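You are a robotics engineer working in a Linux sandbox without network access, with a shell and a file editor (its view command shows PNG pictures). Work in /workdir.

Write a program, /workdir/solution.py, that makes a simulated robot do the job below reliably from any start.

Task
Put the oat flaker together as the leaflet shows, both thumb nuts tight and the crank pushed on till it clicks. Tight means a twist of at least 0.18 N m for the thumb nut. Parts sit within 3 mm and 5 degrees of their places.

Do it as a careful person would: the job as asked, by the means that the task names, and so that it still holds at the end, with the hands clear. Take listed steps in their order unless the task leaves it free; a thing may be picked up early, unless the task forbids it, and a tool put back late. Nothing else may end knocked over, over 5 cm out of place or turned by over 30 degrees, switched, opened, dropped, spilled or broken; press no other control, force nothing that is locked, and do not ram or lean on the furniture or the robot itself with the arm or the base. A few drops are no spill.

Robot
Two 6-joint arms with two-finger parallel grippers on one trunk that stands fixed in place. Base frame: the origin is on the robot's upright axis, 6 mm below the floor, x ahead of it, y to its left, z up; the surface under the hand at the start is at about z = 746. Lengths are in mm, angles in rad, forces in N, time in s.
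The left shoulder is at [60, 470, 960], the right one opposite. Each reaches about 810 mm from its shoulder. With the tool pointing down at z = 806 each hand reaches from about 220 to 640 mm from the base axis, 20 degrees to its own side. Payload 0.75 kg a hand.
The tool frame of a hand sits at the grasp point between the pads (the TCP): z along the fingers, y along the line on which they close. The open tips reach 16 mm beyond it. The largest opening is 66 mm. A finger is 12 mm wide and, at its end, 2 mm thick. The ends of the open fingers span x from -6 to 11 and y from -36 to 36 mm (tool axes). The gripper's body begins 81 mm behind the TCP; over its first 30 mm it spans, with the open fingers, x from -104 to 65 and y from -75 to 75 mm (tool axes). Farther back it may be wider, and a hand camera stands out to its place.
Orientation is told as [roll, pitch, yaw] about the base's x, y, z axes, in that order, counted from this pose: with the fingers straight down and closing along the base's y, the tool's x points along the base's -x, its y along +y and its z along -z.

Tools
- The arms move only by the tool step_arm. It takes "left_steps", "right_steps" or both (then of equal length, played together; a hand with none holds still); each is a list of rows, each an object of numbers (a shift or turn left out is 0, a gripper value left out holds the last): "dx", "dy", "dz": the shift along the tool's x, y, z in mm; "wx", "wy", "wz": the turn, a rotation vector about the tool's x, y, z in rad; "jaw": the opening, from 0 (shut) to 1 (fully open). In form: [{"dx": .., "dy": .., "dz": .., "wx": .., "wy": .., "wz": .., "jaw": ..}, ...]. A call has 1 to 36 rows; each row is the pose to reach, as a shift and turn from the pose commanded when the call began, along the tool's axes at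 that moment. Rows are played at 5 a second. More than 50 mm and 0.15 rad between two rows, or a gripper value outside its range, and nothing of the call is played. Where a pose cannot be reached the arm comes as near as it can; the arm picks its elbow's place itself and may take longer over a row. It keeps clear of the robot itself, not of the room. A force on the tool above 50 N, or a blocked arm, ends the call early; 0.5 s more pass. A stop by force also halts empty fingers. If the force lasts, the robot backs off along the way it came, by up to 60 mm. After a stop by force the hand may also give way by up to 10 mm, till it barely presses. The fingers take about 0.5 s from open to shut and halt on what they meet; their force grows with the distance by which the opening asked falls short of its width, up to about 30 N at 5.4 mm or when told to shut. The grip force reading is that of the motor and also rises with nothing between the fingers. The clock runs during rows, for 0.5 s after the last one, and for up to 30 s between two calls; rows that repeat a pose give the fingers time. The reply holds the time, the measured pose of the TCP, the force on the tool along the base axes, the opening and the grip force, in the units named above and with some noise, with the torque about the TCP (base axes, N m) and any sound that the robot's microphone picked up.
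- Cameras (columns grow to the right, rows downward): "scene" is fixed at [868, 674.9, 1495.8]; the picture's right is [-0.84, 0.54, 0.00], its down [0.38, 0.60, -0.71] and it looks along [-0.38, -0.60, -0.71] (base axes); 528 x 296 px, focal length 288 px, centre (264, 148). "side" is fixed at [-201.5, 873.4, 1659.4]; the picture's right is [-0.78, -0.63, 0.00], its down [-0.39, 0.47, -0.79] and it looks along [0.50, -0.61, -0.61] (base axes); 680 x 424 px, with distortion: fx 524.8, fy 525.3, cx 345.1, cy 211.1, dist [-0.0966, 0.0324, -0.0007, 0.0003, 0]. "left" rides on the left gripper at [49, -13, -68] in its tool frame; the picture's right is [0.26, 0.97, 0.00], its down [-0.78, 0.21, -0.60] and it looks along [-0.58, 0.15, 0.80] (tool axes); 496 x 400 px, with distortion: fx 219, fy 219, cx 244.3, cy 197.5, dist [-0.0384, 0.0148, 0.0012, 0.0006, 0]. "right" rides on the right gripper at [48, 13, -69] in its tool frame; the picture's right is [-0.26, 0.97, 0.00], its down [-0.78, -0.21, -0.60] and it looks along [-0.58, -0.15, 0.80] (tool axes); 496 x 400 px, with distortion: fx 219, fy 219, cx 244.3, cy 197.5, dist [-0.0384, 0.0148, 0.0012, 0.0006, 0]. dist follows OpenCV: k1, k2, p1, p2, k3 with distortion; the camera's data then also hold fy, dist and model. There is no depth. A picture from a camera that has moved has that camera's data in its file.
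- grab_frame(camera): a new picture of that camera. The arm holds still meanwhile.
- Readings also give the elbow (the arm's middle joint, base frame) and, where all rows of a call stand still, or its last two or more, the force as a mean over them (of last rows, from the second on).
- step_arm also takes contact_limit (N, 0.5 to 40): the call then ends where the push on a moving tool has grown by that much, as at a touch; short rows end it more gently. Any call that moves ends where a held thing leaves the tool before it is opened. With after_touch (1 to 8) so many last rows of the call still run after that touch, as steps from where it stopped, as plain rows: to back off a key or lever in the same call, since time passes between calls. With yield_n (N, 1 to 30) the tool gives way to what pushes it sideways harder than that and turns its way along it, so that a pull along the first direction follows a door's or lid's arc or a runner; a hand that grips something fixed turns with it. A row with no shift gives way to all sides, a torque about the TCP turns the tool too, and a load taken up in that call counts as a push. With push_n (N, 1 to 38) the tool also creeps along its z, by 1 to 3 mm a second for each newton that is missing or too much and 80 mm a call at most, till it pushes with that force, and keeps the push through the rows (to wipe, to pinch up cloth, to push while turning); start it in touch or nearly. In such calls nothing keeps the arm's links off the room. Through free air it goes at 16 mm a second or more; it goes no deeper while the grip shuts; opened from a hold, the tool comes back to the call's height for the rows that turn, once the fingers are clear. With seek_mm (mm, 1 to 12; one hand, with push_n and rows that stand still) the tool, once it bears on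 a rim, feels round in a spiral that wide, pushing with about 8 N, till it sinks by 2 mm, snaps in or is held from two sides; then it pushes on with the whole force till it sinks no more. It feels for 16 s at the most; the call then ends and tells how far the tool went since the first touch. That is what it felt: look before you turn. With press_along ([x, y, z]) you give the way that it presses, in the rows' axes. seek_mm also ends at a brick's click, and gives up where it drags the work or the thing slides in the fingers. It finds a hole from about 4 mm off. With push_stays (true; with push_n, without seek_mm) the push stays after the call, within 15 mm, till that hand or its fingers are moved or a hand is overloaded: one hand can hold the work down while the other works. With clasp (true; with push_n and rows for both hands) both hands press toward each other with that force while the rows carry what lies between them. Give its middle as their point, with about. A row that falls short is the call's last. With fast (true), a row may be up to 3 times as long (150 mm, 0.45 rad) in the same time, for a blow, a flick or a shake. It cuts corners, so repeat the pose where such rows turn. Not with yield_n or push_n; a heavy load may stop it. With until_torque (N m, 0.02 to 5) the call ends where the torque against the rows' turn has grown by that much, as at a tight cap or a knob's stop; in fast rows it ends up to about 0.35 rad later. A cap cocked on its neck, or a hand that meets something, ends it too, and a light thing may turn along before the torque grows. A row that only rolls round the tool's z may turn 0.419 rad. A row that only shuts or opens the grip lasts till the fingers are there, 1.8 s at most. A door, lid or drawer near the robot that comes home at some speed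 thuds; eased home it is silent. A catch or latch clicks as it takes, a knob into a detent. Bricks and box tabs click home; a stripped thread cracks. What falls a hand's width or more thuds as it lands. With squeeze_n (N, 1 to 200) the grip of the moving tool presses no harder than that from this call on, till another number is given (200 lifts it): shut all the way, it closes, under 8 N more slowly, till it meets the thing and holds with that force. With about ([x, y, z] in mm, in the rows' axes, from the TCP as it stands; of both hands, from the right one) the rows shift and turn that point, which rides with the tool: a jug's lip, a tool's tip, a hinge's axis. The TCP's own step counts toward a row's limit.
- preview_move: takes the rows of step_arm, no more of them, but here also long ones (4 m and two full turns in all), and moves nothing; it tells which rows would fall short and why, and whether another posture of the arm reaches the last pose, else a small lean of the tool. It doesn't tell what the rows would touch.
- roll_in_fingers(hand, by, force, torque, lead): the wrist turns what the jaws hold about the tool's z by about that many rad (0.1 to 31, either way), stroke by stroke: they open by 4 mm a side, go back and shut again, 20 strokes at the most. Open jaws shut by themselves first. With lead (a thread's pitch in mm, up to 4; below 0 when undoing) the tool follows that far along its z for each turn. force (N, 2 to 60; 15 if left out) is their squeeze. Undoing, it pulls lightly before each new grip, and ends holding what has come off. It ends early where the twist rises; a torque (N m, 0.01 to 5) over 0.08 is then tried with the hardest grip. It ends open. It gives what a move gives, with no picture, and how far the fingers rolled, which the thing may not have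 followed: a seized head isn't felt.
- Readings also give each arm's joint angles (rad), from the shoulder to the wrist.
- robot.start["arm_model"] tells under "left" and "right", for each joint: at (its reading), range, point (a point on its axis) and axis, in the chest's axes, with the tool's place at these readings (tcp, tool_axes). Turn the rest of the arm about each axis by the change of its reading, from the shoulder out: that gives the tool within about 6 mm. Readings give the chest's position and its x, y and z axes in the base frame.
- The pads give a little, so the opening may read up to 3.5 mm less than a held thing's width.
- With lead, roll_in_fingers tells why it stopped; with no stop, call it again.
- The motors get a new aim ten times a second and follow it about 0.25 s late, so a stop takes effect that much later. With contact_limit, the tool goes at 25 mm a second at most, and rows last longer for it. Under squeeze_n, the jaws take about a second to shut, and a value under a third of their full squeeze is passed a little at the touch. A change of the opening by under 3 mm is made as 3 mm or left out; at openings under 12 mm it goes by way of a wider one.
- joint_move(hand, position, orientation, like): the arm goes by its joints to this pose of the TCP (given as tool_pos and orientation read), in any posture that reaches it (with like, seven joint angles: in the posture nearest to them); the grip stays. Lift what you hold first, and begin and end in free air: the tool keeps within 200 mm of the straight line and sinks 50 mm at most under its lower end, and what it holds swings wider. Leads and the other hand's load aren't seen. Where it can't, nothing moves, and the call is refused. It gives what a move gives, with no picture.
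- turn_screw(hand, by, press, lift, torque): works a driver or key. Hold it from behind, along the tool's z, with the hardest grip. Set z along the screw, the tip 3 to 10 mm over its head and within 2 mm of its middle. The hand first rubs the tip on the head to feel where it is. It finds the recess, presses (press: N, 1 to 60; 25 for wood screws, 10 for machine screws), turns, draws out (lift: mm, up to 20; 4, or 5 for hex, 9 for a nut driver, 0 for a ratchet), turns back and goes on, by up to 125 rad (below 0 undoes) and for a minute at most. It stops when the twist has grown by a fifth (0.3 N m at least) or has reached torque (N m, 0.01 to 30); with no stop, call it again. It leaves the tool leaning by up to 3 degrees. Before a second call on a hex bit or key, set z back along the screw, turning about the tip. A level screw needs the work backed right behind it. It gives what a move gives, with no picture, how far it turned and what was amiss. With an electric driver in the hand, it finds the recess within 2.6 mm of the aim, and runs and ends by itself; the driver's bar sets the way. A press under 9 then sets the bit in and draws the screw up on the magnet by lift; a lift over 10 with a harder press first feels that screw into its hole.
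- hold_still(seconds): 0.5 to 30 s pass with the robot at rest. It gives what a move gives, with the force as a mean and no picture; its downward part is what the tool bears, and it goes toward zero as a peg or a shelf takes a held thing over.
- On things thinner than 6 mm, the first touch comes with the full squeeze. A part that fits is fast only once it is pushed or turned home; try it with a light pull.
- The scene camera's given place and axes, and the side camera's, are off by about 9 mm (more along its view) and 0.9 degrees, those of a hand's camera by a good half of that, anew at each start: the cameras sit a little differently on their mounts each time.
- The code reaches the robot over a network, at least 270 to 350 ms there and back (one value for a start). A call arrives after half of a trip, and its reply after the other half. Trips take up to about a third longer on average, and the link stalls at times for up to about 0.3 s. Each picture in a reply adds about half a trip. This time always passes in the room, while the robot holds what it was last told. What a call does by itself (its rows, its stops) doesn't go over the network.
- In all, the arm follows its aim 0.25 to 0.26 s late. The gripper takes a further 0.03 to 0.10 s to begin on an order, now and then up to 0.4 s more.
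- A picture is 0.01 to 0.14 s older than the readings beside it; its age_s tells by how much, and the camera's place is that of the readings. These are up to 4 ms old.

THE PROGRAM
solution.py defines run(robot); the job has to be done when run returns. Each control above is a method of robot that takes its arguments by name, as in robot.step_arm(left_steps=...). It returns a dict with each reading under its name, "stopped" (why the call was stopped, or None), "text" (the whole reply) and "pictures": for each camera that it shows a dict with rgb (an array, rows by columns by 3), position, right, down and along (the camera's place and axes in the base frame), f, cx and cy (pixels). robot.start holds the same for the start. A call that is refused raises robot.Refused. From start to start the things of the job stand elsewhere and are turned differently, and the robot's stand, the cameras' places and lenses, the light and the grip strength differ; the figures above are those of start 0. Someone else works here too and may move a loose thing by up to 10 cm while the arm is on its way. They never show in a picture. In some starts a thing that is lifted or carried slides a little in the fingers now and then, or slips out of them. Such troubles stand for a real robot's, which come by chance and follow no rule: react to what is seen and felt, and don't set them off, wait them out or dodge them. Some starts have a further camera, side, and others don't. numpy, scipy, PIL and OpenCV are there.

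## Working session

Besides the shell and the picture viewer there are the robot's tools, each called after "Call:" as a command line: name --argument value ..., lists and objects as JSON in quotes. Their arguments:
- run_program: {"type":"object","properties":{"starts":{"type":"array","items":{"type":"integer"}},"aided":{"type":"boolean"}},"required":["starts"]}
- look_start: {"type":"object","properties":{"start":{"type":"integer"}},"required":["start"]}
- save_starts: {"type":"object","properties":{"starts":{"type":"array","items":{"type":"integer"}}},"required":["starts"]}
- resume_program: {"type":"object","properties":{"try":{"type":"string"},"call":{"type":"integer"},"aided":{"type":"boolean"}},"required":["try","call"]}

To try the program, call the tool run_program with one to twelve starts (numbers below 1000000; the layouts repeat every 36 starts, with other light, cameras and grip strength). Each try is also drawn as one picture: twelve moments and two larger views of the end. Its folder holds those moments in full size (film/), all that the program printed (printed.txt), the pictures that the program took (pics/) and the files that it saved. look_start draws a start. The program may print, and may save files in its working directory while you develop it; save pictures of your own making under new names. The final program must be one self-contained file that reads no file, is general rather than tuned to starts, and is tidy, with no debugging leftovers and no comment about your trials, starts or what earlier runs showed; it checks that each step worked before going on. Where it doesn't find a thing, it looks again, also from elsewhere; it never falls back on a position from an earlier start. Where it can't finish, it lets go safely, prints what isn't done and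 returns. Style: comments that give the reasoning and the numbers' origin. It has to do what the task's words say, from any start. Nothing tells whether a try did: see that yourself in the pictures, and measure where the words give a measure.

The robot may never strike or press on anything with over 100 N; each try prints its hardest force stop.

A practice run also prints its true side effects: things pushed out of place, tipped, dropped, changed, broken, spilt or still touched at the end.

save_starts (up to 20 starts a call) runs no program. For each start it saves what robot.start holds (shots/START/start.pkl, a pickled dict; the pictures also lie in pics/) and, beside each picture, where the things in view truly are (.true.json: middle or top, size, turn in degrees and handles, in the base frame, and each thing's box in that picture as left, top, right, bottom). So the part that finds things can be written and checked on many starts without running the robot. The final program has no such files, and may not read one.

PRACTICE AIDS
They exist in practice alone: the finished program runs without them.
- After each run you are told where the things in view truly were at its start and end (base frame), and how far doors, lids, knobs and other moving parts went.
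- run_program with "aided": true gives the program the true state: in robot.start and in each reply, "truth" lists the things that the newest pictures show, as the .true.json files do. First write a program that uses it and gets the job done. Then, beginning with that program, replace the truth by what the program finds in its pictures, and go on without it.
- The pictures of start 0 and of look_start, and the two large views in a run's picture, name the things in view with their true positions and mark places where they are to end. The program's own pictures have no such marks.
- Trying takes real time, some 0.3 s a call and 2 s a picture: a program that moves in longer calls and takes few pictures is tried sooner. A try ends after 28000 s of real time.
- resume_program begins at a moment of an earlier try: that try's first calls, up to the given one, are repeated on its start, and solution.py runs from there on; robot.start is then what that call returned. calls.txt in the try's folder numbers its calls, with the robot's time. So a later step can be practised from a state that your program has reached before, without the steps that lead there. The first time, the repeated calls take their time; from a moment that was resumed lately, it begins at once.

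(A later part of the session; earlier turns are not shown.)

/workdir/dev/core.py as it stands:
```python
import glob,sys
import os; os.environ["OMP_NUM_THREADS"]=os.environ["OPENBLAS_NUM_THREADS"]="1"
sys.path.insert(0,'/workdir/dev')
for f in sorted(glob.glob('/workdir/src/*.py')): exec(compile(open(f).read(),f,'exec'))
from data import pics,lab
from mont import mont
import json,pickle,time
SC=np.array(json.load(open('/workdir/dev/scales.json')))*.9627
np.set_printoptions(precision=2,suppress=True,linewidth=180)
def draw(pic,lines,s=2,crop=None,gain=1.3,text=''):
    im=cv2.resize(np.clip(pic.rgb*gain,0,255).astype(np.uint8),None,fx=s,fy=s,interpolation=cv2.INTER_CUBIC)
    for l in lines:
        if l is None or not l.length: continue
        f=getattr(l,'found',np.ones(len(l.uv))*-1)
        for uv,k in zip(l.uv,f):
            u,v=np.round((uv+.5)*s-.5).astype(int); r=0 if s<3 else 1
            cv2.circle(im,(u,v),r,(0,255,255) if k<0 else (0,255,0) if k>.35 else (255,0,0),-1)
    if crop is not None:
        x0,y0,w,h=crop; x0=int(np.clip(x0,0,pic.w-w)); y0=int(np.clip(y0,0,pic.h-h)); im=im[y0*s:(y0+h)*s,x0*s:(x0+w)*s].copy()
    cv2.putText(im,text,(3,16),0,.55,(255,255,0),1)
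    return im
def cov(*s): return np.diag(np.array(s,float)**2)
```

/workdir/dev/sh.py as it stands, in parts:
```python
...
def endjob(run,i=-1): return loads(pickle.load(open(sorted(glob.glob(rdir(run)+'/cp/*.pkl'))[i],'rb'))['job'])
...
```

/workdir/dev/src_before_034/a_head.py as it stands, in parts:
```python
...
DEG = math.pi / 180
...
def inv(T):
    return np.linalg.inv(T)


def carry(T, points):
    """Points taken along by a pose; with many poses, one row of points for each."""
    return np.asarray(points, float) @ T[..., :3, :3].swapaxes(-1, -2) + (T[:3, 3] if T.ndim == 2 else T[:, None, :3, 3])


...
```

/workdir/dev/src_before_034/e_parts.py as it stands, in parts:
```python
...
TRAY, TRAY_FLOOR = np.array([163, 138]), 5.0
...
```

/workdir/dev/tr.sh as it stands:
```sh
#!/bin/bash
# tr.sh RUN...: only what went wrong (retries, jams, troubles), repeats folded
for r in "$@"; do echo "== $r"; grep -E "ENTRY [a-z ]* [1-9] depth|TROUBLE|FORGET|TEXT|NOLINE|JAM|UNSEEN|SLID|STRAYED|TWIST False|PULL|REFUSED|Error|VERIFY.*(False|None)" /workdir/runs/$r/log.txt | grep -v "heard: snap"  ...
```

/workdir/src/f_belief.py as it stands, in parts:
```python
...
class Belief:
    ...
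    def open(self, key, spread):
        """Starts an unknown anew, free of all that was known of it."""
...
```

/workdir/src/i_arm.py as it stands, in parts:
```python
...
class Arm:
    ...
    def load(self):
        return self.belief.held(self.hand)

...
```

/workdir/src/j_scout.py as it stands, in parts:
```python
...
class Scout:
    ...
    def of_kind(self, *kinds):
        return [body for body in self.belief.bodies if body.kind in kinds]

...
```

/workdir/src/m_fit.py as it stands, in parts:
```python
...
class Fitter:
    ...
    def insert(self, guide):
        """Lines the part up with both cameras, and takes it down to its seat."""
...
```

Call:
run_program --starts '[0,3,14,20,21,22,25,29]' --aided true

```text
start 0: the program ran to its end; ended at 1053 s after 502 calls; force stops 0; side effects: fl nut0 is still touched; picture: runs/034_start0/film.png
truly, at the start (base frame, mm): flaker side middle [587.0, 387.0, 806.0], turned -81.0 degrees; bearing block middle [622.0, 467.0, 756.0], turned 112.0 degrees; bearing clamp middle [402.0, 349.0, 759.0], turned -142.0 degrees; flaker side middle [596.0, 330.0, 806.0], turned -81.0 degrees; bearing block middle [625.0, 205.0, 760.0], turned -81.0 degrees; bearing clamp middle [487.0, 240.0, 759.0], turned 84.0 degrees; flake cup middle [479.0, 360.0, 776.0], turned -81.0 degrees; top plate middle [415.0, 216.0, 758.0], turned -81.0 degrees; flaker brush middle [486.0, 296.0, 806.0], turned -81.0 degrees; short roller middle [459.0, -298.0, 772.0], turned 178.0 degrees; long roller middle [530.0, -312.0, 772.0], turned 178.0 degrees; hopper middle [659.0, -281.0, 792.0], turned -92.0 degrees; hopper lid middle [633.0, -408.0, 769.0], turned 147.0 degrees; thumb nut middle [354.0, 437.0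, 755.0], turned 75.0 degrees; thumb nut middle [450.0, 458.0, 755.0], turned 7.0 degrees; crank middle [484.0, -432.0, 761.0], turned -2.0 degrees
truly, at the end (base frame, mm): flaker side middle [587.0, 387.0, 806.0], turned -81.0 degrees; bearing block middle [622.0, 467.0, 756.0], turned 112.0 degrees; bearing clamp middle [402.0, 349.0, 759.0], turned -142.0 degrees; flaker side middle [596.0, 330.0, 806.0], turned -81.0 degrees; bearing block middle [625.0, 205.0, 760.0], turned -81.0 degrees; bearing clamp middle [487.0, 240.0, 759.0], turned 84.0 degrees; flake cup middle [479.0, 360.0, 776.0], turned -81.0 degrees; top plate middle [415.0, 216.0, 758.0], turned -81.0 degrees; flaker brush middle [486.0, 296.0, 806.0], turned -81.0 degrees; short roller middle [459.0, -298.0, 772.0], turned 178.0 degrees; long roller middle [530.0, -312.0, 772.0], turned 178.0 degrees; hopper middle [659.0, -281.0, 792.0], turned -92.0 degrees; hopper lid middle [633.0, -408.0, 769.0], turned 147.0 degrees; thumb nut middle [417.0, 95.0, 789.0], turned 12.0 degrees; thumb nut middle [450.0, 458.0, 755.0], turned 7.0 degrees; crank middle [484.0, -432.0, 761.0], turned -2.0 degrees
capped

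start 3: the program ran to its end; ended at 1050 s after 519 calls; force stops 0; side effects: fl nut0 is still touched; picture: runs/034_start3/film.png
truly, at the start (base frame, mm): flaker side middle [550.0, 333.0, 789.0], turned -90.0 degrees; bearing block middle [658.0, 166.0, 740.0], turned 0.0 degrees; bearing clamp middle [538.0, 202.0, 742.0], turned 130.0 degrees; flaker side middle [550.0, 276.0, 789.0], turned -90.0 degrees; bearing block middle [428.0, 187.0, 744.0], turned 91.0 degrees; bearing clamp middle [471.0, 128.0, 742.0], turned 77.0 degrees; flake cup middle [440.0, 324.0, 759.0], turned -90.0 degrees; top plate middle [355.0, 192.0, 741.0], turned -90.0 degrees; flaker brush middle [437.0, 260.0, 789.0], turned -90.0 degrees; short roller middle [364.0, -377.0, 755.0], turned 176.0 degrees; long roller middle [434.0, -393.0, 755.0], turned 176.0 degrees; hopper middle [562.0, -367.0, 775.0], turned -94.0 degrees; hopper lid middle [576.0, -519.0, 753.0], turned 132.0 degrees; thumb nut middle [576.0, 49.0, 739.0], turned -162.0 degrees; thumb nut middle [327.0, 277.0, 743.0], turned -174.0 degrees; crank middle [384.0, -511.0, 745.0], turned -4.0 degrees
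truly, at the end (base frame, mm): flaker side middle [550.0, 333.0, 789.0], turned -90.0 degrees; bearing block middle [658.0, 166.0, 740.0], turned 0.0 degrees; bearing clamp middle [538.0, 202.0, 742.0], turned 130.0 degrees; flaker side middle [550.0, 276.0, 789.0], turned -90.0 degrees; bearing block middle [428.0, 187.0, 744.0], turned 91.0 degrees; bearing clamp middle [471.0, 128.0, 742.0], turned 77.0 degrees; flake cup middle [440.0, 324.0, 759.0], turned -90.0 degrees; top plate middle [355.0, 192.0, 741.0], turned -90.0 degrees; flaker brush middle [437.0, 260.0, 789.0], turned -90.0 degrees; short roller middle [364.0, -377.0, 755.0], turned 176.0 degrees; long roller middle [434.0, -393.0, 755.0], turned 176.0 degrees; hopper middle [562.0, -367.0, 775.0], turned -94.0 degrees; hopper lid middle [576.0, -519.0, 753.0], turned 132.0 degrees; thumb nut middle [522.0, -28.0, 905.0], turned -176.0 degrees; thumb nut middle [327.0, 277.0, 743.0], turned -174.0 degrees; crank middle [384.0, -511.0, 745.0], turned -4.0 degrees
capped

start 14: the program ran to its end; ended at 1052 s after 653 calls; force stops 0; side effects: fl nut0 is still touched; picture: runs/034_start14/film.png
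truly, at the start (base frame, mm): flaker side middle [447.0, 263.0, 789.0], turned -92.0 degrees; bearing block middle [449.0, 136.0, 745.0], turned 156.0 degrees; bearing clamp middle [383.0, 136.0, 743.0], turned 133.0 degrees; flaker side middle [445.0, 207.0, 789.0], turned -92.0 degrees; bearing block middle [450.0, 82.0, 745.0], turned -92.0 degrees; bearing clamp middle [348.0, 86.0, 743.0], turned -92.0 degrees; flake cup middle [338.0, 257.0, 759.0], turned -92.0 degrees; top plate middle [250.0, 131.0, 742.0], turned -92.0 degrees; flaker brush middle [333.0, 195.0, 789.0], turned -92.0 degrees; short roller middle [271.0, -390.0, 756.0], turned 180.0 degrees; long roller middle [340.0, -402.0, 756.0], turned 180.0 degrees; hopper middle [465.0, -369.0, 775.0], turned -90.0 degrees; hopper lid middle [461.0, -514.0, 753.0], turned -136.0 degrees; thumb nut middle [316.0, 345.0, 739.0], turned -138.0 degrees; thumb nut middle [569.0, 267.0, 739.0], turned -72.0 degrees; crank middle [298.0, -520.0, 746.0], turned 0.0 degrees
truly, at the end (base frame, mm): flaker side middle [447.0, 263.0, 789.0], turned -92.0 degrees; bearing block middle [449.0, 136.0, 745.0], turned 156.0 degrees; bearing clamp middle [383.0, 136.0, 743.0], turned 133.0 degrees; flaker side middle [445.0, 207.0, 789.0], turned -92.0 degrees; bearing block middle [450.0, 82.0, 745.0], turned -92.0 degrees; bearing clamp middle [348.0, 86.0, 743.0], turned -92.0 degrees; flake cup middle [338.0, 257.0, 759.0], turned -92.0 degrees; top plate middle [250.0, 131.0, 742.0], turned -92.0 degrees; flaker brush middle [333.0, 195.0, 789.0], turned -92.0 degrees; short roller middle [271.0, -390.0, 756.0], turned 180.0 degrees; long roller middle [340.0, -402.0, 756.0], turned 180.0 degrees; hopper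 middle [465.0, -369.0, 775.0], turned -90.0 degrees; hopper lid middle [461.0, -514.0, 753.0], turned -136.0 degrees; thumb nut middle [404.0, -65.0, 903.0], turned -68.0 degrees; thumb nut middle [569.0, 267.0, 739.0], turned -72.0 degrees; crank middle [298.0, -520.0, 746.0], turned 0.0 degrees
capped

start 20: the program ran to its end; ended at 1011 s after 492 calls; force stops 0; side effects: fl nut1 is still touched; picture: runs/034_start20/film.png
truly, at the start (base frame, mm): flaker side middle [459.0, 475.0, 798.0], turned -77.0 degrees; bearing block middle [407.0, 527.0, 747.0], turned -89.0 degrees; bearing clamp middle [393.0, 329.0, 749.0], turned -77.0 degrees; flaker side middle [472.0, 418.0, 798.0], turned -77.0 degrees; bearing block middle [497.0, 366.0, 751.0], turned -108.0 degrees; bearing clamp middle [391.0, 267.0, 749.0], turned -91.0 degrees; flake cup middle [332.0, 450.0, 767.0], turned 11.0 degrees; top plate middle [296.0, 286.0, 749.0], turned -77.0 degrees; flaker brush middle [362.0, 374.0, 798.0], turned -77.0 degrees; short roller middle [383.0, -225.0, 763.0], turned -169.0 degrees; long roller middle [457.0, -223.0, 763.0], turned -169.0 degrees; hopper middle [542.0, -152.0, 784.0], turned 160.0 degrees; hopper lid middle [583.0, -301.0, 760.0], turned -31.0 degrees; thumb nut middle [201.0, 477.0, 746.0], turned 89.0 degrees; thumb nut middle [392.0, 205.0, 746.0], turned 160.0 degrees; crank middle [438.0, -354.0, 752.0], turned 11.0 degrees
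truly, at the end (base frame, mm): flaker side middle [459.0, 475.0, 798.0], turned -77.0 degrees; bearing block middle [407.0, 527.0, 747.0], turned -89.0 degrees; bearing clamp middle [393.0, 329.0, 749.0], turned -77.0 degrees; flaker side middle [473.0, 417.0, 798.0], turned -76.0 degrees; bearing block middle [497.0, 366.0, 751.0], turned -108.0 degrees; bearing clamp middle [391.0, 267.0, 749.0], turned -91.0 degrees; flake cup middle [332.0, 450.0, 767.0], turned 11.0 degrees; top plate middle [296.0, 286.0, 749.0], turned -77.0 degrees; flaker brush middle [323.0, 411.0, 761.0], turned -155.0 degrees; short roller middle [383.0, -225.0, 763.0], turned -169.0 degrees; long roller middle [457.0, -223.0, 763.0], turned -169.0 degrees; hopper middle [542.0, -152.0, 784.0], turned 160.0 degrees; hopper lid middle [583.0, -301.0, 760.0], turned -31.0 degrees; thumb nut middle [201.0, 477.0, 746.0], turned 89.0 degrees; thumb nut middle [325.0, 381.0, 1043.0], turned -102.0 degrees; crank middle [438.0, -354.0, 752.0], turned 11.0 degrees
Not fitted: left nut

start 21: the program ran to its end; ended at 1052 s after 666 calls; force stops 0; side effects: fl base is still touched; fl nut0 is still touched; picture: runs/034_start21/film.png
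truly, at the start (base frame, mm): flaker side middle [584.0, 383.0, 792.0], turned -87.0 degrees; bearing block middle [587.0, 270.0, 747.0], turned 83.0 degrees; bearing clamp middle [496.0, 258.0, 746.0], turned -87.0 degrees; flaker side middle [586.0, 327.0, 792.0], turned -87.0 degrees; bearing block middle [616.0, 186.0, 747.0], turned -68.0 degrees; bearing clamp middle [487.0, 350.0, 746.0], turned -108.0 degrees; flake cup middle [392.0, 390.0, 766.0], turned 39.0 degrees; top plate middle [398.0, 235.0, 745.0], turned -87.0 degrees; flaker brush middle [475.0, 306.0, 792.0], turned -87.0 degrees; short roller middle [460.0, -316.0, 759.0], turned -168.0 degrees; long roller middle [530.0, -313.0, 759.0], turned -168.0 degrees; hopper middle [624.0, -284.0, 778.0], turned 16.0 degrees; hopper lid middle [654.0, -405.0, 756.0], turned -60.0 degrees; thumb nut middle [503.0, 471.0, 742.0], turned -178.0 degrees; thumb nut middle [628.0, 474.0, 742.0], turned -11.0 degrees; crank middle [514.0, -438.0, 748.0], turned 12.0 degrees
truly, at the end (base frame, mm): flaker side middle [584.0, 383.0, 792.0], turned -87.0 degrees; bearing block middle [587.0, 270.0, 747.0], turned 83.0 degrees; bearing clamp middle [496.0, 258.0, 746.0], turned -87.0 degrees; flaker side middle [586.0, 327.0, 792.0], turned -87.0 degrees; bearing block middle [616.0, 186.0, 747.0], turned -68.0 degrees; bearing clamp middle [487.0, 350.0, 746.0], turned -108.0 degrees; flake cup middle [392.0, 390.0, 766.0], turned 39.0 degrees; top plate middle [398.0, 235.0, 745.0], turned -87.0 degrees; flaker brush middle [475.0, 306.0, 792.0], turned -87.0 degrees; short roller middle [460.0, -316.0, 759.0], turned -168.0 degrees; long roller middle [530.0, -313.0, 759.0], turned -168.0 degrees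; hopper middle [624.0, -284.0, 778.0], turned 16.0 degrees; hopper lid middle [654.0, -405.0, 756.0], turned -60.0 degrees; thumb nut middle [556.0, 76.0, 893.0], turned -83.0 degrees; thumb nut middle [628.0, 474.0, 742.0], turned -11.0 degrees; crank middle [514.0, -438.0, 748.0], turned 12.0 degrees
capped

start 22: the program ran to its end; ended at 1051 s after 540 calls; force stops 0; side effects: fl nut1 is still touched; picture: runs/034_start22/film.png
truly, at the start (base frame, mm): flaker side middle [614.0, 195.0, 799.0], turned -103.0 degrees; bearing block middle [593.0, 68.0, 752.0], turned -103.0 degrees; bearing clamp middle [488.0, 93.0, 750.0], turned -103.0 degrees; flaker side middle [600.0, 137.0, 799.0], turned -103.0 degrees; bearing block middle [578.0, 5.0, 752.0], turned -103.0 degrees; bearing clamp middle [473.0, 30.0, 750.0], turned -103.0 degrees; flake cup middle [504.0, 228.0, 768.0], turned -108.0 degrees; top plate middle [381.0, 98.0, 749.0], turned -103.0 degrees; flaker brush middle [481.0, 147.0, 799.0], turned -103.0 degrees; short roller middle [240.0, -407.0, 764.0], turned 164.0 degrees; long roller middle [308.0, -438.0, 764.0], turned 164.0 degrees; hopper middle [406.0, -422.0, 785.0], turned -5.0 degrees; hopper lid middle [413.0, -572.0, 761.0], turned -106.0 degrees; thumb nut middle [706.0, 234.0, 746.0], turned -120.0 degrees; thumb nut middle [328.0, 200.0, 746.0], turned 112.0 degrees; crank middle [231.0, -548.0, 753.0], turned -16.0 degrees
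truly, at the end (base frame, mm): flaker side middle [614.0, 195.0, 799.0], turned -103.0 degrees; bearing block middle [593.0, 68.0, 752.0], turned -103.0 degrees; bearing clamp middle [488.0, 93.0, 750.0], turned -103.0 degrees; flaker side middle [600.0, 137.0, 799.0], turned -103.0 degrees; bearing block middle [578.0, 5.0, 752.0], turned -103.0 degrees; bearing clamp middle [473.0, 30.0, 750.0], turned -103.0 degrees; flake cup middle [504.0, 228.0, 768.0], turned -108.0 degrees; top plate middle [381.0, 98.0, 749.0], turned -103.0 degrees; flaker brush middle [481.0, 147.0, 799.0], turned -103.0 degrees; short roller middle [240.0, -407.0, 764.0], turned 164.0 degrees; long roller middle [308.0, -438.0, 764.0], turned 164.0 degrees; hopper middle [406.0, -422.0, 785.0], turned -5.0 degrees; hopper lid middle [413.0, -572.0, 761.0], turned -106.0 degrees; thumb nut middle [706.0, 234.0, 746.0], turned -120.0 degrees; thumb nut middle [475.0, -110.0, 911.0], turned -25.0 degrees; crank middle [231.0, -548.0, 753.0], turned -16.0 degrees
capped

start 25: the program ran to its end; ended at 1050 s after 536 calls; force stops 0; side effects: fl nut0 is still touched; picture: runs/034_start25/film.png
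truly, at the start (base frame, mm): flaker side middle [619.0, 305.0, 810.0], turned -89.0 degrees; bearing block middle [632.0, 178.0, 764.0], turned -89.0 degrees; bearing clamp middle [396.0, 278.0, 762.0], turned -30.0 degrees; flaker side middle [621.0, 247.0, 810.0], turned -89.0 degrees; bearing block middle [634.0, 115.0, 764.0], turned -89.0 degrees; bearing clamp middle [519.0, 118.0, 762.0], turned 86.0 degrees; flake cup middle [505.0, 292.0, 779.0], turned -89.0 degrees; top plate middle [421.0, 153.0, 761.0], turned -89.0 degrees; flaker brush middle [504.0, 226.0, 811.0], turned -89.0 degrees; short roller middle [402.0, -320.0, 775.0], turned -177.0 degrees; long roller middle [476.0, -327.0, 775.0], turned -177.0 degrees; hopper middle [605.0, -284.0, 796.0], turned -87.0 degrees; hopper lid middle [617.0, -418.0, 772.0], turned -87.0 degrees; thumb nut middle [350.0, 114.0, 758.0], turned 119.0 degrees; thumb nut middle [570.0, 355.0, 760.0], turned 164.0 degrees; crank middle [439.0, -455.0, 765.0], turned 3.0 degrees
truly, at the end (base frame, mm): flaker side middle [619.0, 305.0, 810.0], turned -89.0 degrees; bearing block middle [632.0, 178.0, 764.0], turned -89.0 degrees; bearing clamp middle [396.0, 278.0, 762.0], turned -30.0 degrees; flaker side middle [621.0, 247.0, 810.0], turned -89.0 degrees; bearing block middle [634.0, 115.0, 764.0], turned -89.0 degrees; bearing clamp middle [519.0, 118.0, 762.0], turned 86.0 degrees; flake cup middle [505.0, 292.0, 779.0], turned -89.0 degrees; top plate middle [421.0, 153.0, 761.0], turned -89.0 degrees; flaker brush middle [504.0, 226.0, 811.0], turned -89.0 degrees; short roller middle [402.0, -320.0, 775.0], turned -177.0 degrees; long roller middle [476.0, -327.0, 775.0], turned -177.0 degrees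; hopper middle [605.0, -284.0, 796.0], turned -87.0 degrees; hopper lid middle [617.0, -418.0, 772.0], turned -87.0 degrees; thumb nut middle [545.0, -38.0, 933.0], turned 129.0 degrees; thumb nut middle [570.0, 355.0, 760.0], turned 164.0 degrees; crank middle [439.0, -455.0, 765.0], turned 3.0 degrees
capped

start 29: the program ran to its end; ended at 1053 s after 485 calls; force stops 0; side effects: none; picture: runs/034_start29/film.png
truly, at the start (base frame, mm): flaker side middle [549.0, 293.0, 795.0], turned -100.0 degrees; bearing block middle [514.0, 172.0, 748.0], turned -103.0 degrees; bearing clamp middle [430.0, 183.0, 746.0], turned -100.0 degrees; flaker side middle [539.0, 234.0, 795.0], turned -100.0 degrees; bearing block middle [503.0, 107.0, 748.0], turned 44.0 degrees; bearing clamp middle [419.0, 119.0, 746.0], turned -100.0 degrees; flake cup middle [352.0, 302.0, 764.0], turned -115.0 degrees; top plate middle [322.0, 181.0, 745.0], turned -100.0 degrees; flaker brush middle [419.0, 237.0, 796.0], turned -100.0 degrees; short roller middle [244.0, -355.0, 760.0], turned 173.0 degrees; long roller middle [317.0, -376.0, 760.0], turned 173.0 degrees; hopper middle [446.0, -306.0, 781.0], turned -121.0 degrees; hopper lid middle [441.0, -492.0, 757.0], turned -97.0 degrees; thumb nut middle [563.0, 347.0, 742.0], turned 24.0 degrees; thumb nut middle [333.0, 54.0, 742.0], turned -74.0 degrees; crank middle [257.0, -496.0, 749.0], turned -7.0 degrees
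truly, at the end (base frame, mm): flaker side middle [549.0, 293.0, 795.0], turned -100.0 degrees; bearing block middle [514.0, 172.0, 748.0], turned -103.0 degrees; bearing clamp middle [430.0, 183.0, 746.0], turned -100.0 degrees; flaker side middle [539.0, 234.0, 795.0], turned -100.0 degrees; bearing block middle [503.0, 107.0, 748.0], turned 44.0 degrees; bearing clamp middle [419.0, 119.0, 746.0], turned -100.0 degrees; flake cup middle [352.0, 302.0, 764.0], turned -115.0 degrees; top plate middle [322.0, 181.0, 745.0], turned -100.0 degrees; flaker brush middle [419.0, 237.0, 796.0], turned -100.0 degrees; short roller middle [244.0, -355.0, 760.0], turned 173.0 degrees; long roller middle [317.0, -376.0, 760.0], turned 173.0 degrees; hopper middle [446.0, -306.0, 781.0], turned -121.0 degrees; hopper lid middle [441.0, -492.0, 757.0], turned -97.0 degrees; thumb nut middle [284.0, -98.0, 899.0], turned 48.0 degrees; thumb nut middle [249.0, -185.0, 742.0], turned 15.0 degrees; crank middle [257.0, -496.0, 749.0], turned -7.0 degrees
capped
```

```bash
cd /workdir; cat > /tmp/t4.py <<'E'
import re,collections
import numpy as np
tot=collections.defaultdict(lambda:[0,0,0])
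for r in (0,3,14,20,21,22,25,29):
    D=collections.defaultdict(list); tilt=[]; direct=0
    for l in open('/workdir/runs/034_start%d/log.txt'%r):
        if 'TILT' in l: tilt.append(l.split()[-1])
        m=re.search(r'TRIAL v_(\w+) (ok|no) t ([\d.]+)',l); direct+='TRIAL direct' in l
        if m: D[m[1]].append((m[2]=='ok',float(m[3]))); t=tot[m[1]]; t[0]+=m[2]=='ok'; t[1]+=1; t[2]+=float(m[3])
    print(r,tilt,'direct',direct,{k:'%d/%d'%(sum(a for a,b in v),len(v)) for k,v in sorted(D.items())})
for k,v in tot.items(): print(k,v[0],v[1],'s per success %.0f'%(v[2]/max(v[0],1)))
E
python /tmp/t4.py; W=700 dev/tr.sh 034_start{0,3,14,20,21,22,25,29}
```

```text
0 ['29.03'] direct 13 {'lineF': '1/3', 'lineP': '3/4', 'old': '2/4', 'peck': '1/4', 'rub12': '3/5', 'rub25': '3/3', 'seek': '1/2'}
3 ['37.26'] direct 5 {'lineF': '3/4', 'lineP': '3/5', 'old': '1/6', 'peck': '4/5', 'rub12': '3/4', 'rub25': '3/4', 'seek': '2/2'}
14 ['26.53'] direct 78 {'lineP': '0/1', 'old': '1/3', 'peck': '2/4'}
20 ['4.47'] direct 3 {'lineF': '4/5', 'lineP': '4/4', 'old': '2/6', 'peck': '4/6', 'rub12': '4/5', 'rub25': '5/5'}
21 ['27.83'] direct 88 {'old': '0/1', 'peck': '1/1', 'rub12': '0/2', 'rub25': '2/2', 'seek': '1/1'}
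22 ['51.66'] direct 15 {'lineF': '5/5', 'lineP': '3/3', 'old': '2/3', 'peck': '2/4', 'rub12': '4/6', 'rub25': '4/5', 'seek': '2/2'}
25 ['37.23'] direct 18 {'lineF': '3/4', 'lineP': '2/3', 'old': '1/3', 'peck': '2/5', 'rub12': '2/4', 'rub25': '4/4', 'seek': '1/1'}
29 ['29.88', '49.49'] direct 8 {'lineF': '1/1', 'lineP': '3/3', 'old': '0/2', 'peck': '2/2', 'rub12': '3/3', 'rub25': '2/2'}
lineF 17 22 s per success 15
rub25 23 25 s per success 13
lineP 18 23 s per success 15
rub12 19 29 s per success 22
peck 18 31 s per success 29
old 9 28 s per success 25
seek 7 8 s per success 15
== 034_start0
475 the left tool went since the first touch: [5.0, 1.0, -4.7] | stopped in row 2 (left hand): it sank and bears ; 489 the left tool went since the first touch: [-7.1, -2.1, -1.6]; 499 NOLINE; 499 !the left arm can't go straight there; 
== 034_start3
288 UNSEEN nut [None, None]; 306 UNSEEN nut [None, None]; 491 the left tool went since the first touch: [4.8, 0.7, -6.1] | stopped in row 2 (left hand): it sank and bears ; 511 the left tool went since the first touch: [-2.7, -0.3, -8.4] | stopped in row 2 (left hand): it sank and bear; 
== 034_start14
45 FORGET nut; 45 !things are not where they were; 
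== 034_start20
276 SLID [468.49 84.58 758.05] 19.88; 489 the left tool went since the first touch: [-2.5, 4.3, -7.6] | stopped in row 2 (left hand): it sank and bears; 489 NOLINE; 489 !the left arm can't go straight there; 489 NOLINE; 
== 034_start21
663 the left tool went since the first touch: [9.7, -3.9, -5.2]; 
== 034_start22
514 the left tool went since the first touch: [1.8, -4.7, -5.2] | stopped in row 2 (left hand): it sank and bears; 529 the left tool went since the first touch: [1.1, -4.2, -5.3] | stopped in row 2 (left hand): it sank and bears; 
== 034_start25
528 the right tool went since the first touch: [7.4, 0.4, -9.0] | stopped in row 2 (right hand): it sank and bear; 
== 034_start29
51 UNSEEN nut [None]; 56 UNSEEN nut [None, False]; 56 !the nut doesn't sit in the fingers as it should; 60 UNSEEN nut [None]; 318 NOLINE; 318 !the left arm can't go straight there; 323 FORGET nut; 323 STRAYED; 326 SLID [322.77 -136.63 756.19] 45.61; 331 FORGET nut; 331 !no grip takes a nut to its place; 
```

```bash
cd /workdir; for r in 14 21; do grep "TRIAL direct" runs/034_start$r/log.txt | awk 'NR%12==1' | cut -c1-70; done; echo; grep -E "TRIAL|match base" runs/034_start29/log.txt | awk '$1>230 && $1<322' | cut -c1-150 | tail -22; echo; grep -E "TRIAL|   at|NOLINE|move" runs/034_start29/log.txt | awk '$1>300 && $1<322' | cut -c1-150
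```

```text
  89  247.9 TRIAL direct [ 2.6  2.1 -3.9]
 201  414.4 TRIAL direct [ 0.1  3.2 -4.5]
 279  522.4 TRIAL direct [-0.  -1.5 -5.4]
 354  627.4 TRIAL direct [ 2.1  2.  -3.7]
 438  742.7 TRIAL direct [-1.1 -0.5 -4.6]
 520  859.8 TRIAL direct [-1.5 -0.  -4.5]
 615  996.8 TRIAL direct [-0.1  2.3 -4.7]
  60  152.0 TRIAL direct [ 1.6 -1.4 -3.7]
 171  325.0 TRIAL direct [ 1.5 -2.1 -4.6]
 241  424.1 TRIAL direct [-2.9 -0.6 -4.6]
 317  531.6 TRIAL direct [-0.8  1.8 -4.7]
 397  645.2 TRIAL direct [-1.2 -1.6 -5.2]
 477  761.8 TRIAL direct [ 0.7 -2.6 -4.6]
 542  853.9 TRIAL direct [ 3.   0.5 -4.6]
 632  984.9 TRIAL direct [-0.1  2.1 -4.6]

 241  512.2 TRIAL v_rub12 ok t 17.1 [0.6 2.9 0.2] [-1.1  0.6 -2.3] [-1.5  0.8 -7.8]
 255  542.8 TRIAL v_old no t 9.7 [1.7 2.4 0.1] [0.6 0.8 4.4] [ 4.7 -1.1 -0.1]
 276  581.6 TRIAL v_peck ok t 24.6 [1.  1.8 0.4] [-2.5  0.1 -0.1] [-1.9  0.1 -7.8]
 286  598.7 TRIAL direct [ 0.3  6.3 -5.5]
 295  612.5 TRIAL direct [-0.3  2.4 -4.7]
 304  626.0 TRIAL direct [-0.7  3.  -5.8]
 313  639.4 TRIAL direct [ 1.3  1.3 -4.3]

 301  621.2   move left v6 to [421.6 -29.6 921.4] err [ 1.6  1.  -4.6] [ 0.4 -0.   0.2] w 24.1 F [12.3, -12.1, -14.0]
 302  622.6   move left v6 to [420.  -29.4 921.7] err [-0.   1.1 -4.3] [ 0.5  0.2 -0.1] w 24.1 F [9.8, -12.1, -14.7]
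 303  624.0   move left v6 to [419.1 -30.  922.3] err [-0.9  0.6 -3.7] [ 0.6  0.1 -0.3] w 24.1 F [7.0, -5.7, -15.2]
 304  626.0   move left v2 to [424.2 -28.5 917.3] err [ 4.2  2.  -0.7] [-0.1  0.1  0.8] w 24.1 F [-2.3, 3.0, 3.3]
 304  626.0 TRIAL direct [-0.7  3.  -5.8]
 305  628.1   move left v6 to [420.9 -30.6 919.6] err [ -1.3   0.4 -11.4] [ 1.1  0.3 -0.2] w 24.1 F [5.5, -8.2, -16.4]
 306  630.0   move left v6 to [419.9 -31.5 921.4] err [-2.2 -0.5 -9.6] [ 0.9  0.5 -0.5] w 24.1 F [3.9, -7.9, -16.4]
 307  631.9   move left v6 to [420.8 -31.  921.7] err [-1.3  0.1 -9.3] [ 1.1  0.4 -0.3] w 24.1 F [5.2, -5.9, -18.4]
 310  634.7   move left v6 to [419.3 -29.9 922.1] err [ 0.5  0.8 -4.3] [ 0.4  0.1 -0.3] w 24.1 F [9.6, -10.4, -15.6]
 311  636.1   move left v6 to [418.7 -30.1 922.2] err [-0.   0.5 -4.2] [ 0.4  0.1 -0.5] w 24.1 F [10.6, -12.2, -11.6]
 312  637.5   move left v6 to [418.7 -30.2 922.1] err [-0.1  0.5 -4.3] [ 0.3  0.1 -0.5] w 24.1 F [10.7, -11.0, -13.7]
 313  639.4   move left v2 to [422.7 -30.9 919.1] err [ 3.9 -0.4  0.7] [-0.6 -0.1  0.8] w 24.1 F [0.3, 2.0, 2.1]
 313  639.4 TRIAL direct [ 1.3  1.3 -4.3]
 314  641.4   move left v6 to [418.4 -32.2 922.1] err [-2.5 -1.1 -9.4] [ 0.8  0.1 -0.6] w 24.1 F [2.4, -3.6, -19.1]
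 315  643.2   move left v6 to [419.1 -31.6 923. ] err [-1.8 -0.6 -8.4] [ 1.1  0.  -0.7] w 24.1 F [5.7, -6.7, -16.6]
 316  644.8   move left v6 to [420.  -31.6 923.5] err [-0.9 -0.5 -7.9] [ 0.7  0.2 -0.1] w 24.1 F [7.0, -11.7, -15.9]
 318  644.8    NOLINE [-0.9   0.52  1.52 -0.58  0.28  0.71] [-0.97  0.5   1.59  0.43  0.15 -0.44] [-3.36  0.94  1.98 -0.04 -0.04  0.2 ]
 319  648.1   move left v4 to [420.8 -31.4 926.1] err [ 0.5  0.9 -9.5] [ 1.2  0.2 -0.3] w 24.1 F [2.9, -4.0, -19.4]
 320  652.0   move right v42 to [ 342.2 -376.5 1071.2] err [ 2.2 -0.5  1.2] [-0.  -0.2 -0.3] w 65.9 F [0.3, 0.8, -3.7]
```

```bash
cd /workdir; grep -vE "match|TRUTH|BODY" runs/034_start20/log.txt | awk '$1>=487' | cut -c1-210 | head -24; echo; grep -vE "match (base|side|plate|left|right|block|clamp|cup|brush)|BODY" runs/034_start29/log.txt | awk '$1>=44 && $1<=57' | cut -c1-170
```

```text
 487  988.0   move left v6 to [452.3 147.6 923.1] err [ 0.6 -0.6 -1. ] [-0.1 -0.   0.2] w 23.8 F [2.0, -0.8, 2.8]
 488  990.3   move left v2 to [452.7 146.5 921.3] err [ 1.  -1.7  5.2] [-0.5 -0.5 -0.1] w 23.8 F [1.1, 2.1, 5.2]
 489  999.4 TEXT step_arm the left tool went since the first touch: [-2.5, 4.3, -7.6] | stopped in row 2 (left hand): it sank and bears again, or is held from two sides; the commanded pose is now the measured o
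 489  999.4    at [-4.7  0.1 -7.6]
 489  999.4    NOLINE [-0.67  0.22  2.05 -1.42  0.05  1.47] [-0.66  0.23  2.04 -0.87  0.07  0.92] [ 0.36 -0.51 -1.26  0.01  0.02 -0.  ]
 489  999.4 TROUBLE the left arm can't go straight there
 489  999.4    NOLINE [-0.67  0.22  2.05 -1.42  0.05  1.47] [-0.67  0.18  2.03 -0.6   0.09  0.65] [ 0.05 -0.04 19.95  0.    0.    0.  ]
 489  999.4    NOLINE [-0.67  0.22  2.05 -1.42  0.05  1.47] [-0.67  0.18  2.03 -0.6   0.09  0.65] [ 0.05 -0.04 19.95  0.    0.    0.  ]
 489  999.4    NOLINE [-0.67  0.22  2.05 -1.42  0.05  1.47] [-0.67  0.18  2.03 -0.6   0.09  0.65] [ 0.05 -0.04 19.95  0.    0.    0.  ]
 490 1003.9   move left v28 to [ 340.3  378.5 1061.8] err [ 0.3  2.5 -8.2] [0.9 1.2 0.8] w 23.8 F [2.5, -0.7, -18.2]
 492 1010.7   move right v42 to [ 341.6 -376.4 1072.2] err [ 1.6 -0.4  2.2] [-0.3  0.3 -0.3] w 66.0 F [-0.2, 1.5, -4.6]
 492 1010.7 size 0.98
 492 1010.7 left zero [-24.38  32.63 -31.64  56.21   5.   -34.19] give [ 0.   -0.86 -0.19 -2.17  2.6   0.  ] seat [ -4.26   0.39  -2.21  -0.73  -4.9  -10.25] learnt [  1. -10.  -2.   4.  -2.  -4.   0.  -4.   1.
 492 1010.7 right zero [ 24.97  11.9  -18.59 -90.57  -0.73  49.95] give [0.   0.03 1.9  0.6  4.1  0.  ] seat [-0.19 -4.2   7.24 -5.69 -1.43  2.3 ] learnt [-1.  2.  1.  2.  1.  2.  0. -2. -2. -2. -2. -5.]
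 492 1010.7 CHECKPOINT end cpu 63

  44  126.9   move left v42 to [338.2  49.1 811.4] err [ 0.1 -0.5 -0.9] [-0.2  0.1  0. ] w 54.9 F [0.7, -0.2, 2.8]
  45  126.9 PIC 20 left
  45  126.9   TRUTH thumb nut [563.0, 347.0, 742.0] yaw 24.00 tilt 0 [733.0, 751.0]
  45  126.9   TRUTH thumb nut [333.0, 54.0, 742.0] yaw -74.00 tilt 0 [733.0, 751.0]
  45  126.9   match nut share 0.69 len 190 seen 0.99 sur 3.3 [-0.36  0.75 -3.9 ] [7.36 2.36 0.28]
  46  130.4   move left v6 to [338.   46.5 776.4] err [1.1 0.3 0.6] [-0.2 -0.1  0.2] w 54.9 F [-6.2, 10.9, 1.9]
  47  130.4 PIC 21 left
  47  130.4   TRUTH thumb nut [563.0, 347.0, 742.0] yaw 24.00 tilt 0 [733.0, 751.0]
  47  130.4   TRUTH thumb nut [333.0, 54.0, 742.0] yaw -74.00 tilt 0 [733.0, 751.0]
  47  130.4   match nut share 0.61 len 245 seen 1.00 sur 2.5 [-0.32  0.69 -0.82] [ 2.26  2.14 -0.34]
  47  130.4   match nut share 0.61 len 242 seen 1.00 sur 2.3 [-0.54  0.78 -1.13] [ 2.76  2.73 -2.05]
  47  130.4   match nut share 0.68 len 242 seen 1.00 sur 2.2 [-1.26  1.4  -1.19] [ 5.56  4.25 -6.51]
  48  133.3   move left v6 to [335.8  46.9 753.8] err [-0.1 -0.7  0.3] [-0.   0.1 -0.1] w 54.9 F [-8.5, 11.8, 3.9]
  49  134.9   grip left 0.0 -> 24.1
  50  137.6   move left v7 to [336.2  45.9 798.7] err [ 0.2 -0.8 -0.1] [-0.1  0.1 -0.2] w 24.1 F [4.3, -4.9, -5.8]
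  51  137.6 PIC 22 left
  51  137.6   TRUTH thumb nut [563.0, 347.0, 742.0] yaw 24.00 tilt 0 [733.0, 751.0]
  51  137.6   TRUTH thumb nut [333.0, 52.0, 788.0] yaw -74.00 tilt 0 [779.0, 797.0]
  51  137.6   match nut* share 0.47 len 275 seen 0.92 sur 1.0 [-0.59  0.21 -0.54] [ 1.17  1.46 -0.5 ]
  51  137.6   match nut* share 0.48 len 270 seen 0.90 sur 1.5 [-1.04  0.8  -0.87] [ 3.46  3.21 -0.84]
  51  137.6   match nut* share 0.51 len 272 seen 0.90 sur 1.1 [-1.6   1.42 -1.1 ] [ 5.84  5.19 -3.57]
  51  137.6   match nut* share 0.48 len 270 seen 0.89 sur 0.5 [-1.31  2.06 -1.29] [ 8.22  4.41 -1.28]
  51  137.6 UNSEEN nut [None]
  51  137.6   load [-2.02  0.   21.81] doubt [1.41 0.82 1.41 1.8  2.85 2.35]
  52  146.1   move left v28 to [436.9 -42.  927.1] err [ 0.1  1.3 -2.5] [0.1 0.1 0. ] w 24.1 F [-6.2, 4.9, 0.7]
  53  150.2   move right v42 to [ 424.8 -125.3  971.5] err [ 0.7 -0.8  1.7] [ 0.1 -0.3 -0.1] w 65.9 F [-6.3, -3.7, 1.0]
  53  150.2 TILT 29.88
  54  151.4   move left v6 to [437.9 -42.9 923.8] err [ 1.1  0.3 -1.8] [ 0.3 -0.2  0. ] w 24.1 F [-11.9, 12.7, -1.7]
  55  151.4 PIC 23 left
  55  151.4   TRUTH thumb nut [563.0, 347.0, 742.0] yaw 24.00 tilt 0 [733.0, 751.0]
  55  151.4   TRUTH thumb nut [440.0, -53.0, 915.0] yaw 85.00 tilt 16 [902.0, 927.0]
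  55  151.4   match nut* share 0.40 len 260 seen 0.88 sur 1.1 [ 0.34  0.35 -1.17] [-0.99 -1.28 -0.26]
  55  151.4   match nut* share 0.41 len 267 seen 0.90 sur 0.8 [ 0.35  0.23 -1.18] [-1.41 -1.37 -0.22]
  55  151.4   match nut* share 0.45 len 290 seen 0.90 sur 1.8 [ 2.19 -3.34  1.68] [-13.64  -6.99   0.12]
  55  151.4   match nut* share 0.46 len 290 seen 0.92 sur 0.9 [ 1.17 -3.78 -0.43] [-16.24  -3.44   3.22]
  56  151.4 PIC 24 right
  56  151.4   TRUTH thumb nut [563.0, 347.0, 742.0] yaw 24.00 tilt 0 [733.0, 751.0]
  56  151.4   TRUTH thumb nut [440.0, -53.0, 915.0] yaw 85.00 tilt 16 [902.0, 927.0]
  56  151.4   match nut* share 0.32 len 92 seen 0.63 sur 1.2 [ 0.4  -0.59 -1.2 ] [-2.7  -0.46 -0.02]
  56  151.4 UNSEEN nut [None, False]
  56  151.4 TROUBLE the nut doesn't sit in the fingers as it should
  57  154.4   move left v4 to [438.1 -41.6 927.5] err [ 0.   1.2 -2.1] [ 0.5  0.1 -0. ] w 24.1 F [0.9, -1.4, -6.3]
```

```bash
cd /workdir; grep "BODY nut" runs/034_start29/log.txt | head -2; python dev/sh.py 034_start29 20,21,22,23 2.5 4 170,90,330,270
```

```text
  43  120.3 BODY nut [560.3 343.9 744.2] yaw 180 tilt 17.6 
  43  120.3 BODY nut [333.7  51.9 743.9] yaw -150 tilt 26.6 
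```

View /workdir/dev/m.png

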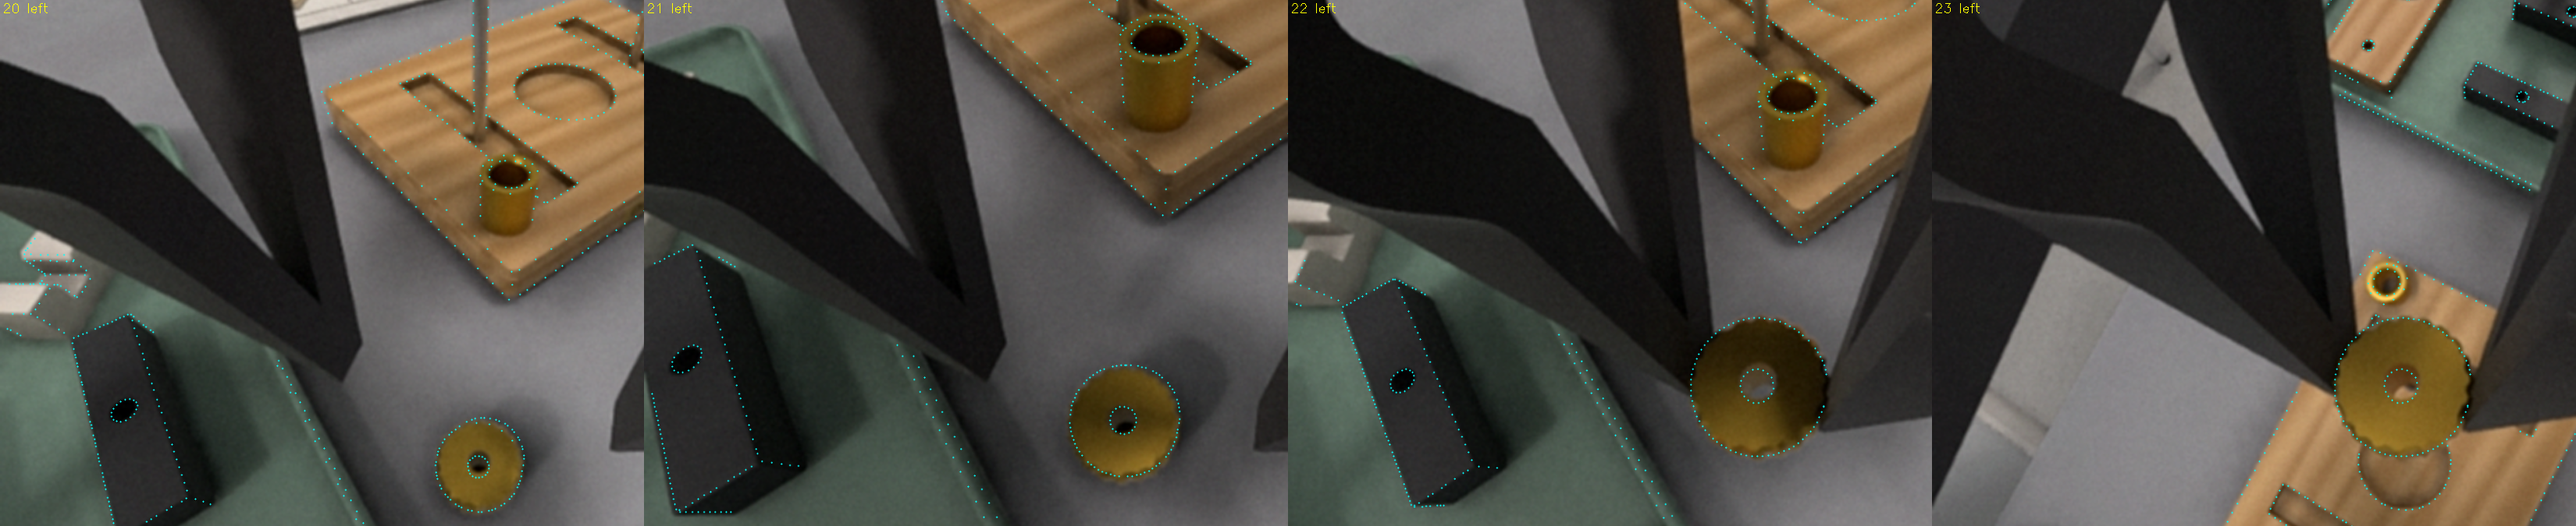

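```bash
cd /workdir; cat > /tmp/t5.py <<'E'
import re
for r in (0,3,20,22,25,29):
    ats=[]
    for l in open('/workdir/runs/034_start%d/log.txt'%r):
        if '   at [' in l: ats.append(re.sub(r'\s+',',',l[l.index('[')+1:l.index(']')].strip()))
        if 'TRIAL' in l:
            if 'rub25' in l:
                w=re.findall(r'\[(.*?)\]',l); print(r,l.split()[4],re.sub(r'\s+',',',w[0].strip()),'|',' '.join(ats),'|',w[2].split()[-1])
            ats=[]
E
python /tmp/t5.py
```

```text
0 ok 4.9,1.1,2.3 | 0.4,1.9,2.2 0.,-0.1,-2.4 | -6.2
0 ok 2.3,1.9,3.2 | -0.8,2.9,2.7 -1.2,5.1,2.8 -1.8,6.4,2.8 -1.5,8.1,3. -1.3,4.7,3. -2.1,3.1,2.9 -0.9,2.2,2.9 -2.8,-0.1,-3.7 | -5.4
0 ok 4.3,-0.5,2.1 | 1.2,0.2,2.1 0.1,0.8,-1.1 | -6.3
3 ok 0.7,2.1,0.3 | 0.,3.4,0.3 0.5,5.4,0.2 -0.,7.2,0.2 -0.2,3.8,0.2 -0.5,5.2,0.1 0.1,1.9,0.2 -1.9,0.,-2.1 | -6.8
3 ok 4.2,1.6,0.1 | -1.2,0.2,-7. | -6.9
3 ok 2.5,1.1,-1.3 | 0.9,2.8,-1.3 -0.4,5.1,-1.3 -0.2,6.1,-1.5 0.5,7.3,-1.4 0.9,6.1,-1.2 -0.5,4.5,-1.3 0.6,2.9,-1.3 -1.2,-0.4,-5.3 | -8.2
3 no 4.1,1.9,0.2 | 1.9,4.3,0.2 1.7,4.5,0.2 2.,6.7,-0. 1.9,5.6,0.1 2.,2.3,0.2 1.9,2.5,0.2 1.6,0.9,0.1 1.2,-0.3,-0. 1.6,-2.3,0.1 1.3,-4.5,-0. | 0.1
20 ok -4.,0.9,-2.1 | -4.1,0.4,-5.9 | -8.1
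20 ok 1.8,0.,-0.3 | -0.,0.1,-4.7 | -7.7
20 ok 3.1,2.7,0.7 | 1.3,3.5,0.6 0.6,4.9,0.7 -0.1,5.8,0.5 0.9,5.4,0.6 0.1,3.4,0.7 0.1,3.4,0.7 -0.5,2.4,0.7 -1.3,-1.,-0.1 -0.6,-0.3,-2. | -6.7
20 ok 2.2,2.1,0.1 | 3.1,3.3,0.2 3.4,5.7,1. 2.2,5.7,0.2 2.7,4.3,1.4 2.2,3.3,0.8 2.,-0.2,1.4 2.5,-0.3,1.6 1.3,-0.4,-1.6 | -5.8
20 ok 0.4,-2.,0.2 | 1.5,2.5,0.8 1.9,4.,0.3 1.,5.6,0.6 0.9,1.8,1.1 2.,1.3,0.5 0.2,-0.7,0.8 -0.,-1.8,1.4 0.8,-4.,1.2 1.1,-3.9,0.9 1.2,-6.5,2.7 | -3.9
22 ok 3.4,1.5,0.6 | 0.6,3.3,0.3 1.2,4.9,0.2 1.1,6.,0.2 1.9,5.5,0.3 0.9,4.7,0.2 1.9,3.1,0.4 1.2,0.1,0.1 -1.7,-0.3,-7.6 | -7.7
22 ok 2.3,1.2,-1.6 | 2.3,2.6,-0.9 1.,3.7,-1.2 -0.4,5.5,-1.1 1.6,5.4,-1.1 2.1,2.1,-1.2 -0.7,2.,-1.4 -0.2,2.3,-1.5 0.7,-1.9,-5.7 | -6.1
22 no 2.2,-0.7,-2.4 | 0.2,-2.9,-4. | -3.7
22 ok -0.3,-1.4,1.5 | -2.7,-1.3,1.5 -2.4,1.,1.7 -3.1,2.7,1.4 -1.8,4.3,1.5 -2.8,2.7,1.4 -2.8,0.9,1.4 -3.3,-0.1,1.5 -3.2,-1.,1.5 -2.2,-4.9,-2.8 | -3.5
22 ok -0.3,2.8,0.2 | -2.4,-1.9,-4.8 | -4.6
25 ok 3.1,0.6,0.5 | -0.6,0.9,-5.7 | -8.3
25 ok 3.5,0.8,17. | 2.4,-4.,21.7 2.4,-0.2,21.6 2.4,1.4,21.6 2.8,1.5,22. 1.9,-2.3,21.9 2.4,-1.2,21.5 2.2,-4.6,22.1 2.5,-4.2,21.7 2.3,-5.9,22.1 2.1,-7.,21.9 | -0.6
25 ok 1.8,-2.,-0.1 | 0.7,-2.2,-0. -0.7,1.,-5.4 | -8.7
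25 ok -1.3,0.7,-0.6 | -4.4,5.8,-7.7 | -8.9
29 ok 3.5,2.1,0.4 | 1.6,2.6,0.4 1.4,3.8,0.2 0.5,5.6,0.5 1.8,4.5,0.4 1.7,3.,0.4 2.1,1.6,0.2 -0.9,-0.5,-6.2 | -7.7
29 ok 0.5,2.3,0.3 | -0.5,3.2,0.3 -1.7,4.3,0.2 -0.5,6.5,0.1 -0.8,6.3,0.1 -0.5,4.5,0.3 -1.8,3.4,0.2 -1.7,-0.2,-5.3 | -7.7
```

```bash
cd /workdir; cat > /tmp/t6.py <<'E'
import sys; sys.path.insert(0,'/workdir/dev')
from sh import *
out=[]
for d in sorted(glob.glob('/workdir/runs/03[234]_start*')):
    n=int(d.split('start')[1]); job=endjob(d,0); S=job.scout; th={}
    for f in glob.glob('/workdir/shots/%d/pics/*.true.json'%(n%36)):
        for t in json.load(open(f))['things']: th[t['name'],tuple(t['centre'])]=t
    for b in S.of_kind('nut','cup'):
        c=carry(b.T,b.shape.middle); ts=[t for t in th.values() if t['name'].endswith(b.kind)]
        if not ts: continue
        t=min(ts,key=lambda t:np.linalg.norm(t['centre']-c))
        edge=min(abs((np.abs(carry(inv(tr.T),c)[:2])-TRAY*job.belief.size+3).max()) for tr in S.trays)
        tilt=math.acos(min(1,b.T[2,2]))/DEG
        if tilt>5 or t['tilt']>3: out.append('%s %s %.0f/%s e%.0f'%(d[-11:].split('/')[-1],b.kind,tilt,t['tilt'],edge))
print('; '.join(out))
import collections
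c=collections.Counter()
for n in range(36):
    th={}
    for f in glob.glob('/workdir/shots/%d/pics/*.true.json'%n):
        for t in json.load(open(f))['things']: th[t['name'],tuple(t['centre'])]=t
    for t in th.values():
        if t['tilt']>3 and t['name']!='crank': print(n,t['name'],t['tilt'],end='; ')
E
python /tmp/t6.py
```

```text
Traceback (most recent call last):
  File "/tmp/t6.py", line 5, in <module>
    n=int(d.split('start')[1]); job=endjob(d,0); S=job.scout; th={}
                                    ~~~~~~^^^^^
  File "/workdir/dev/sh.py", line 13, in endjob
    def endjob(run,i=-1): return loads(pickle.load(open(sorted(glob.glob(rdir(run)+'/cp/*.pkl'))[i],'rb'))['job'])
                                                        ~~~~~~~~~~~~~~~~~~~~~~~~~~~~~~~~~~~~~~~~^^^
IndexError: list index out of range
```

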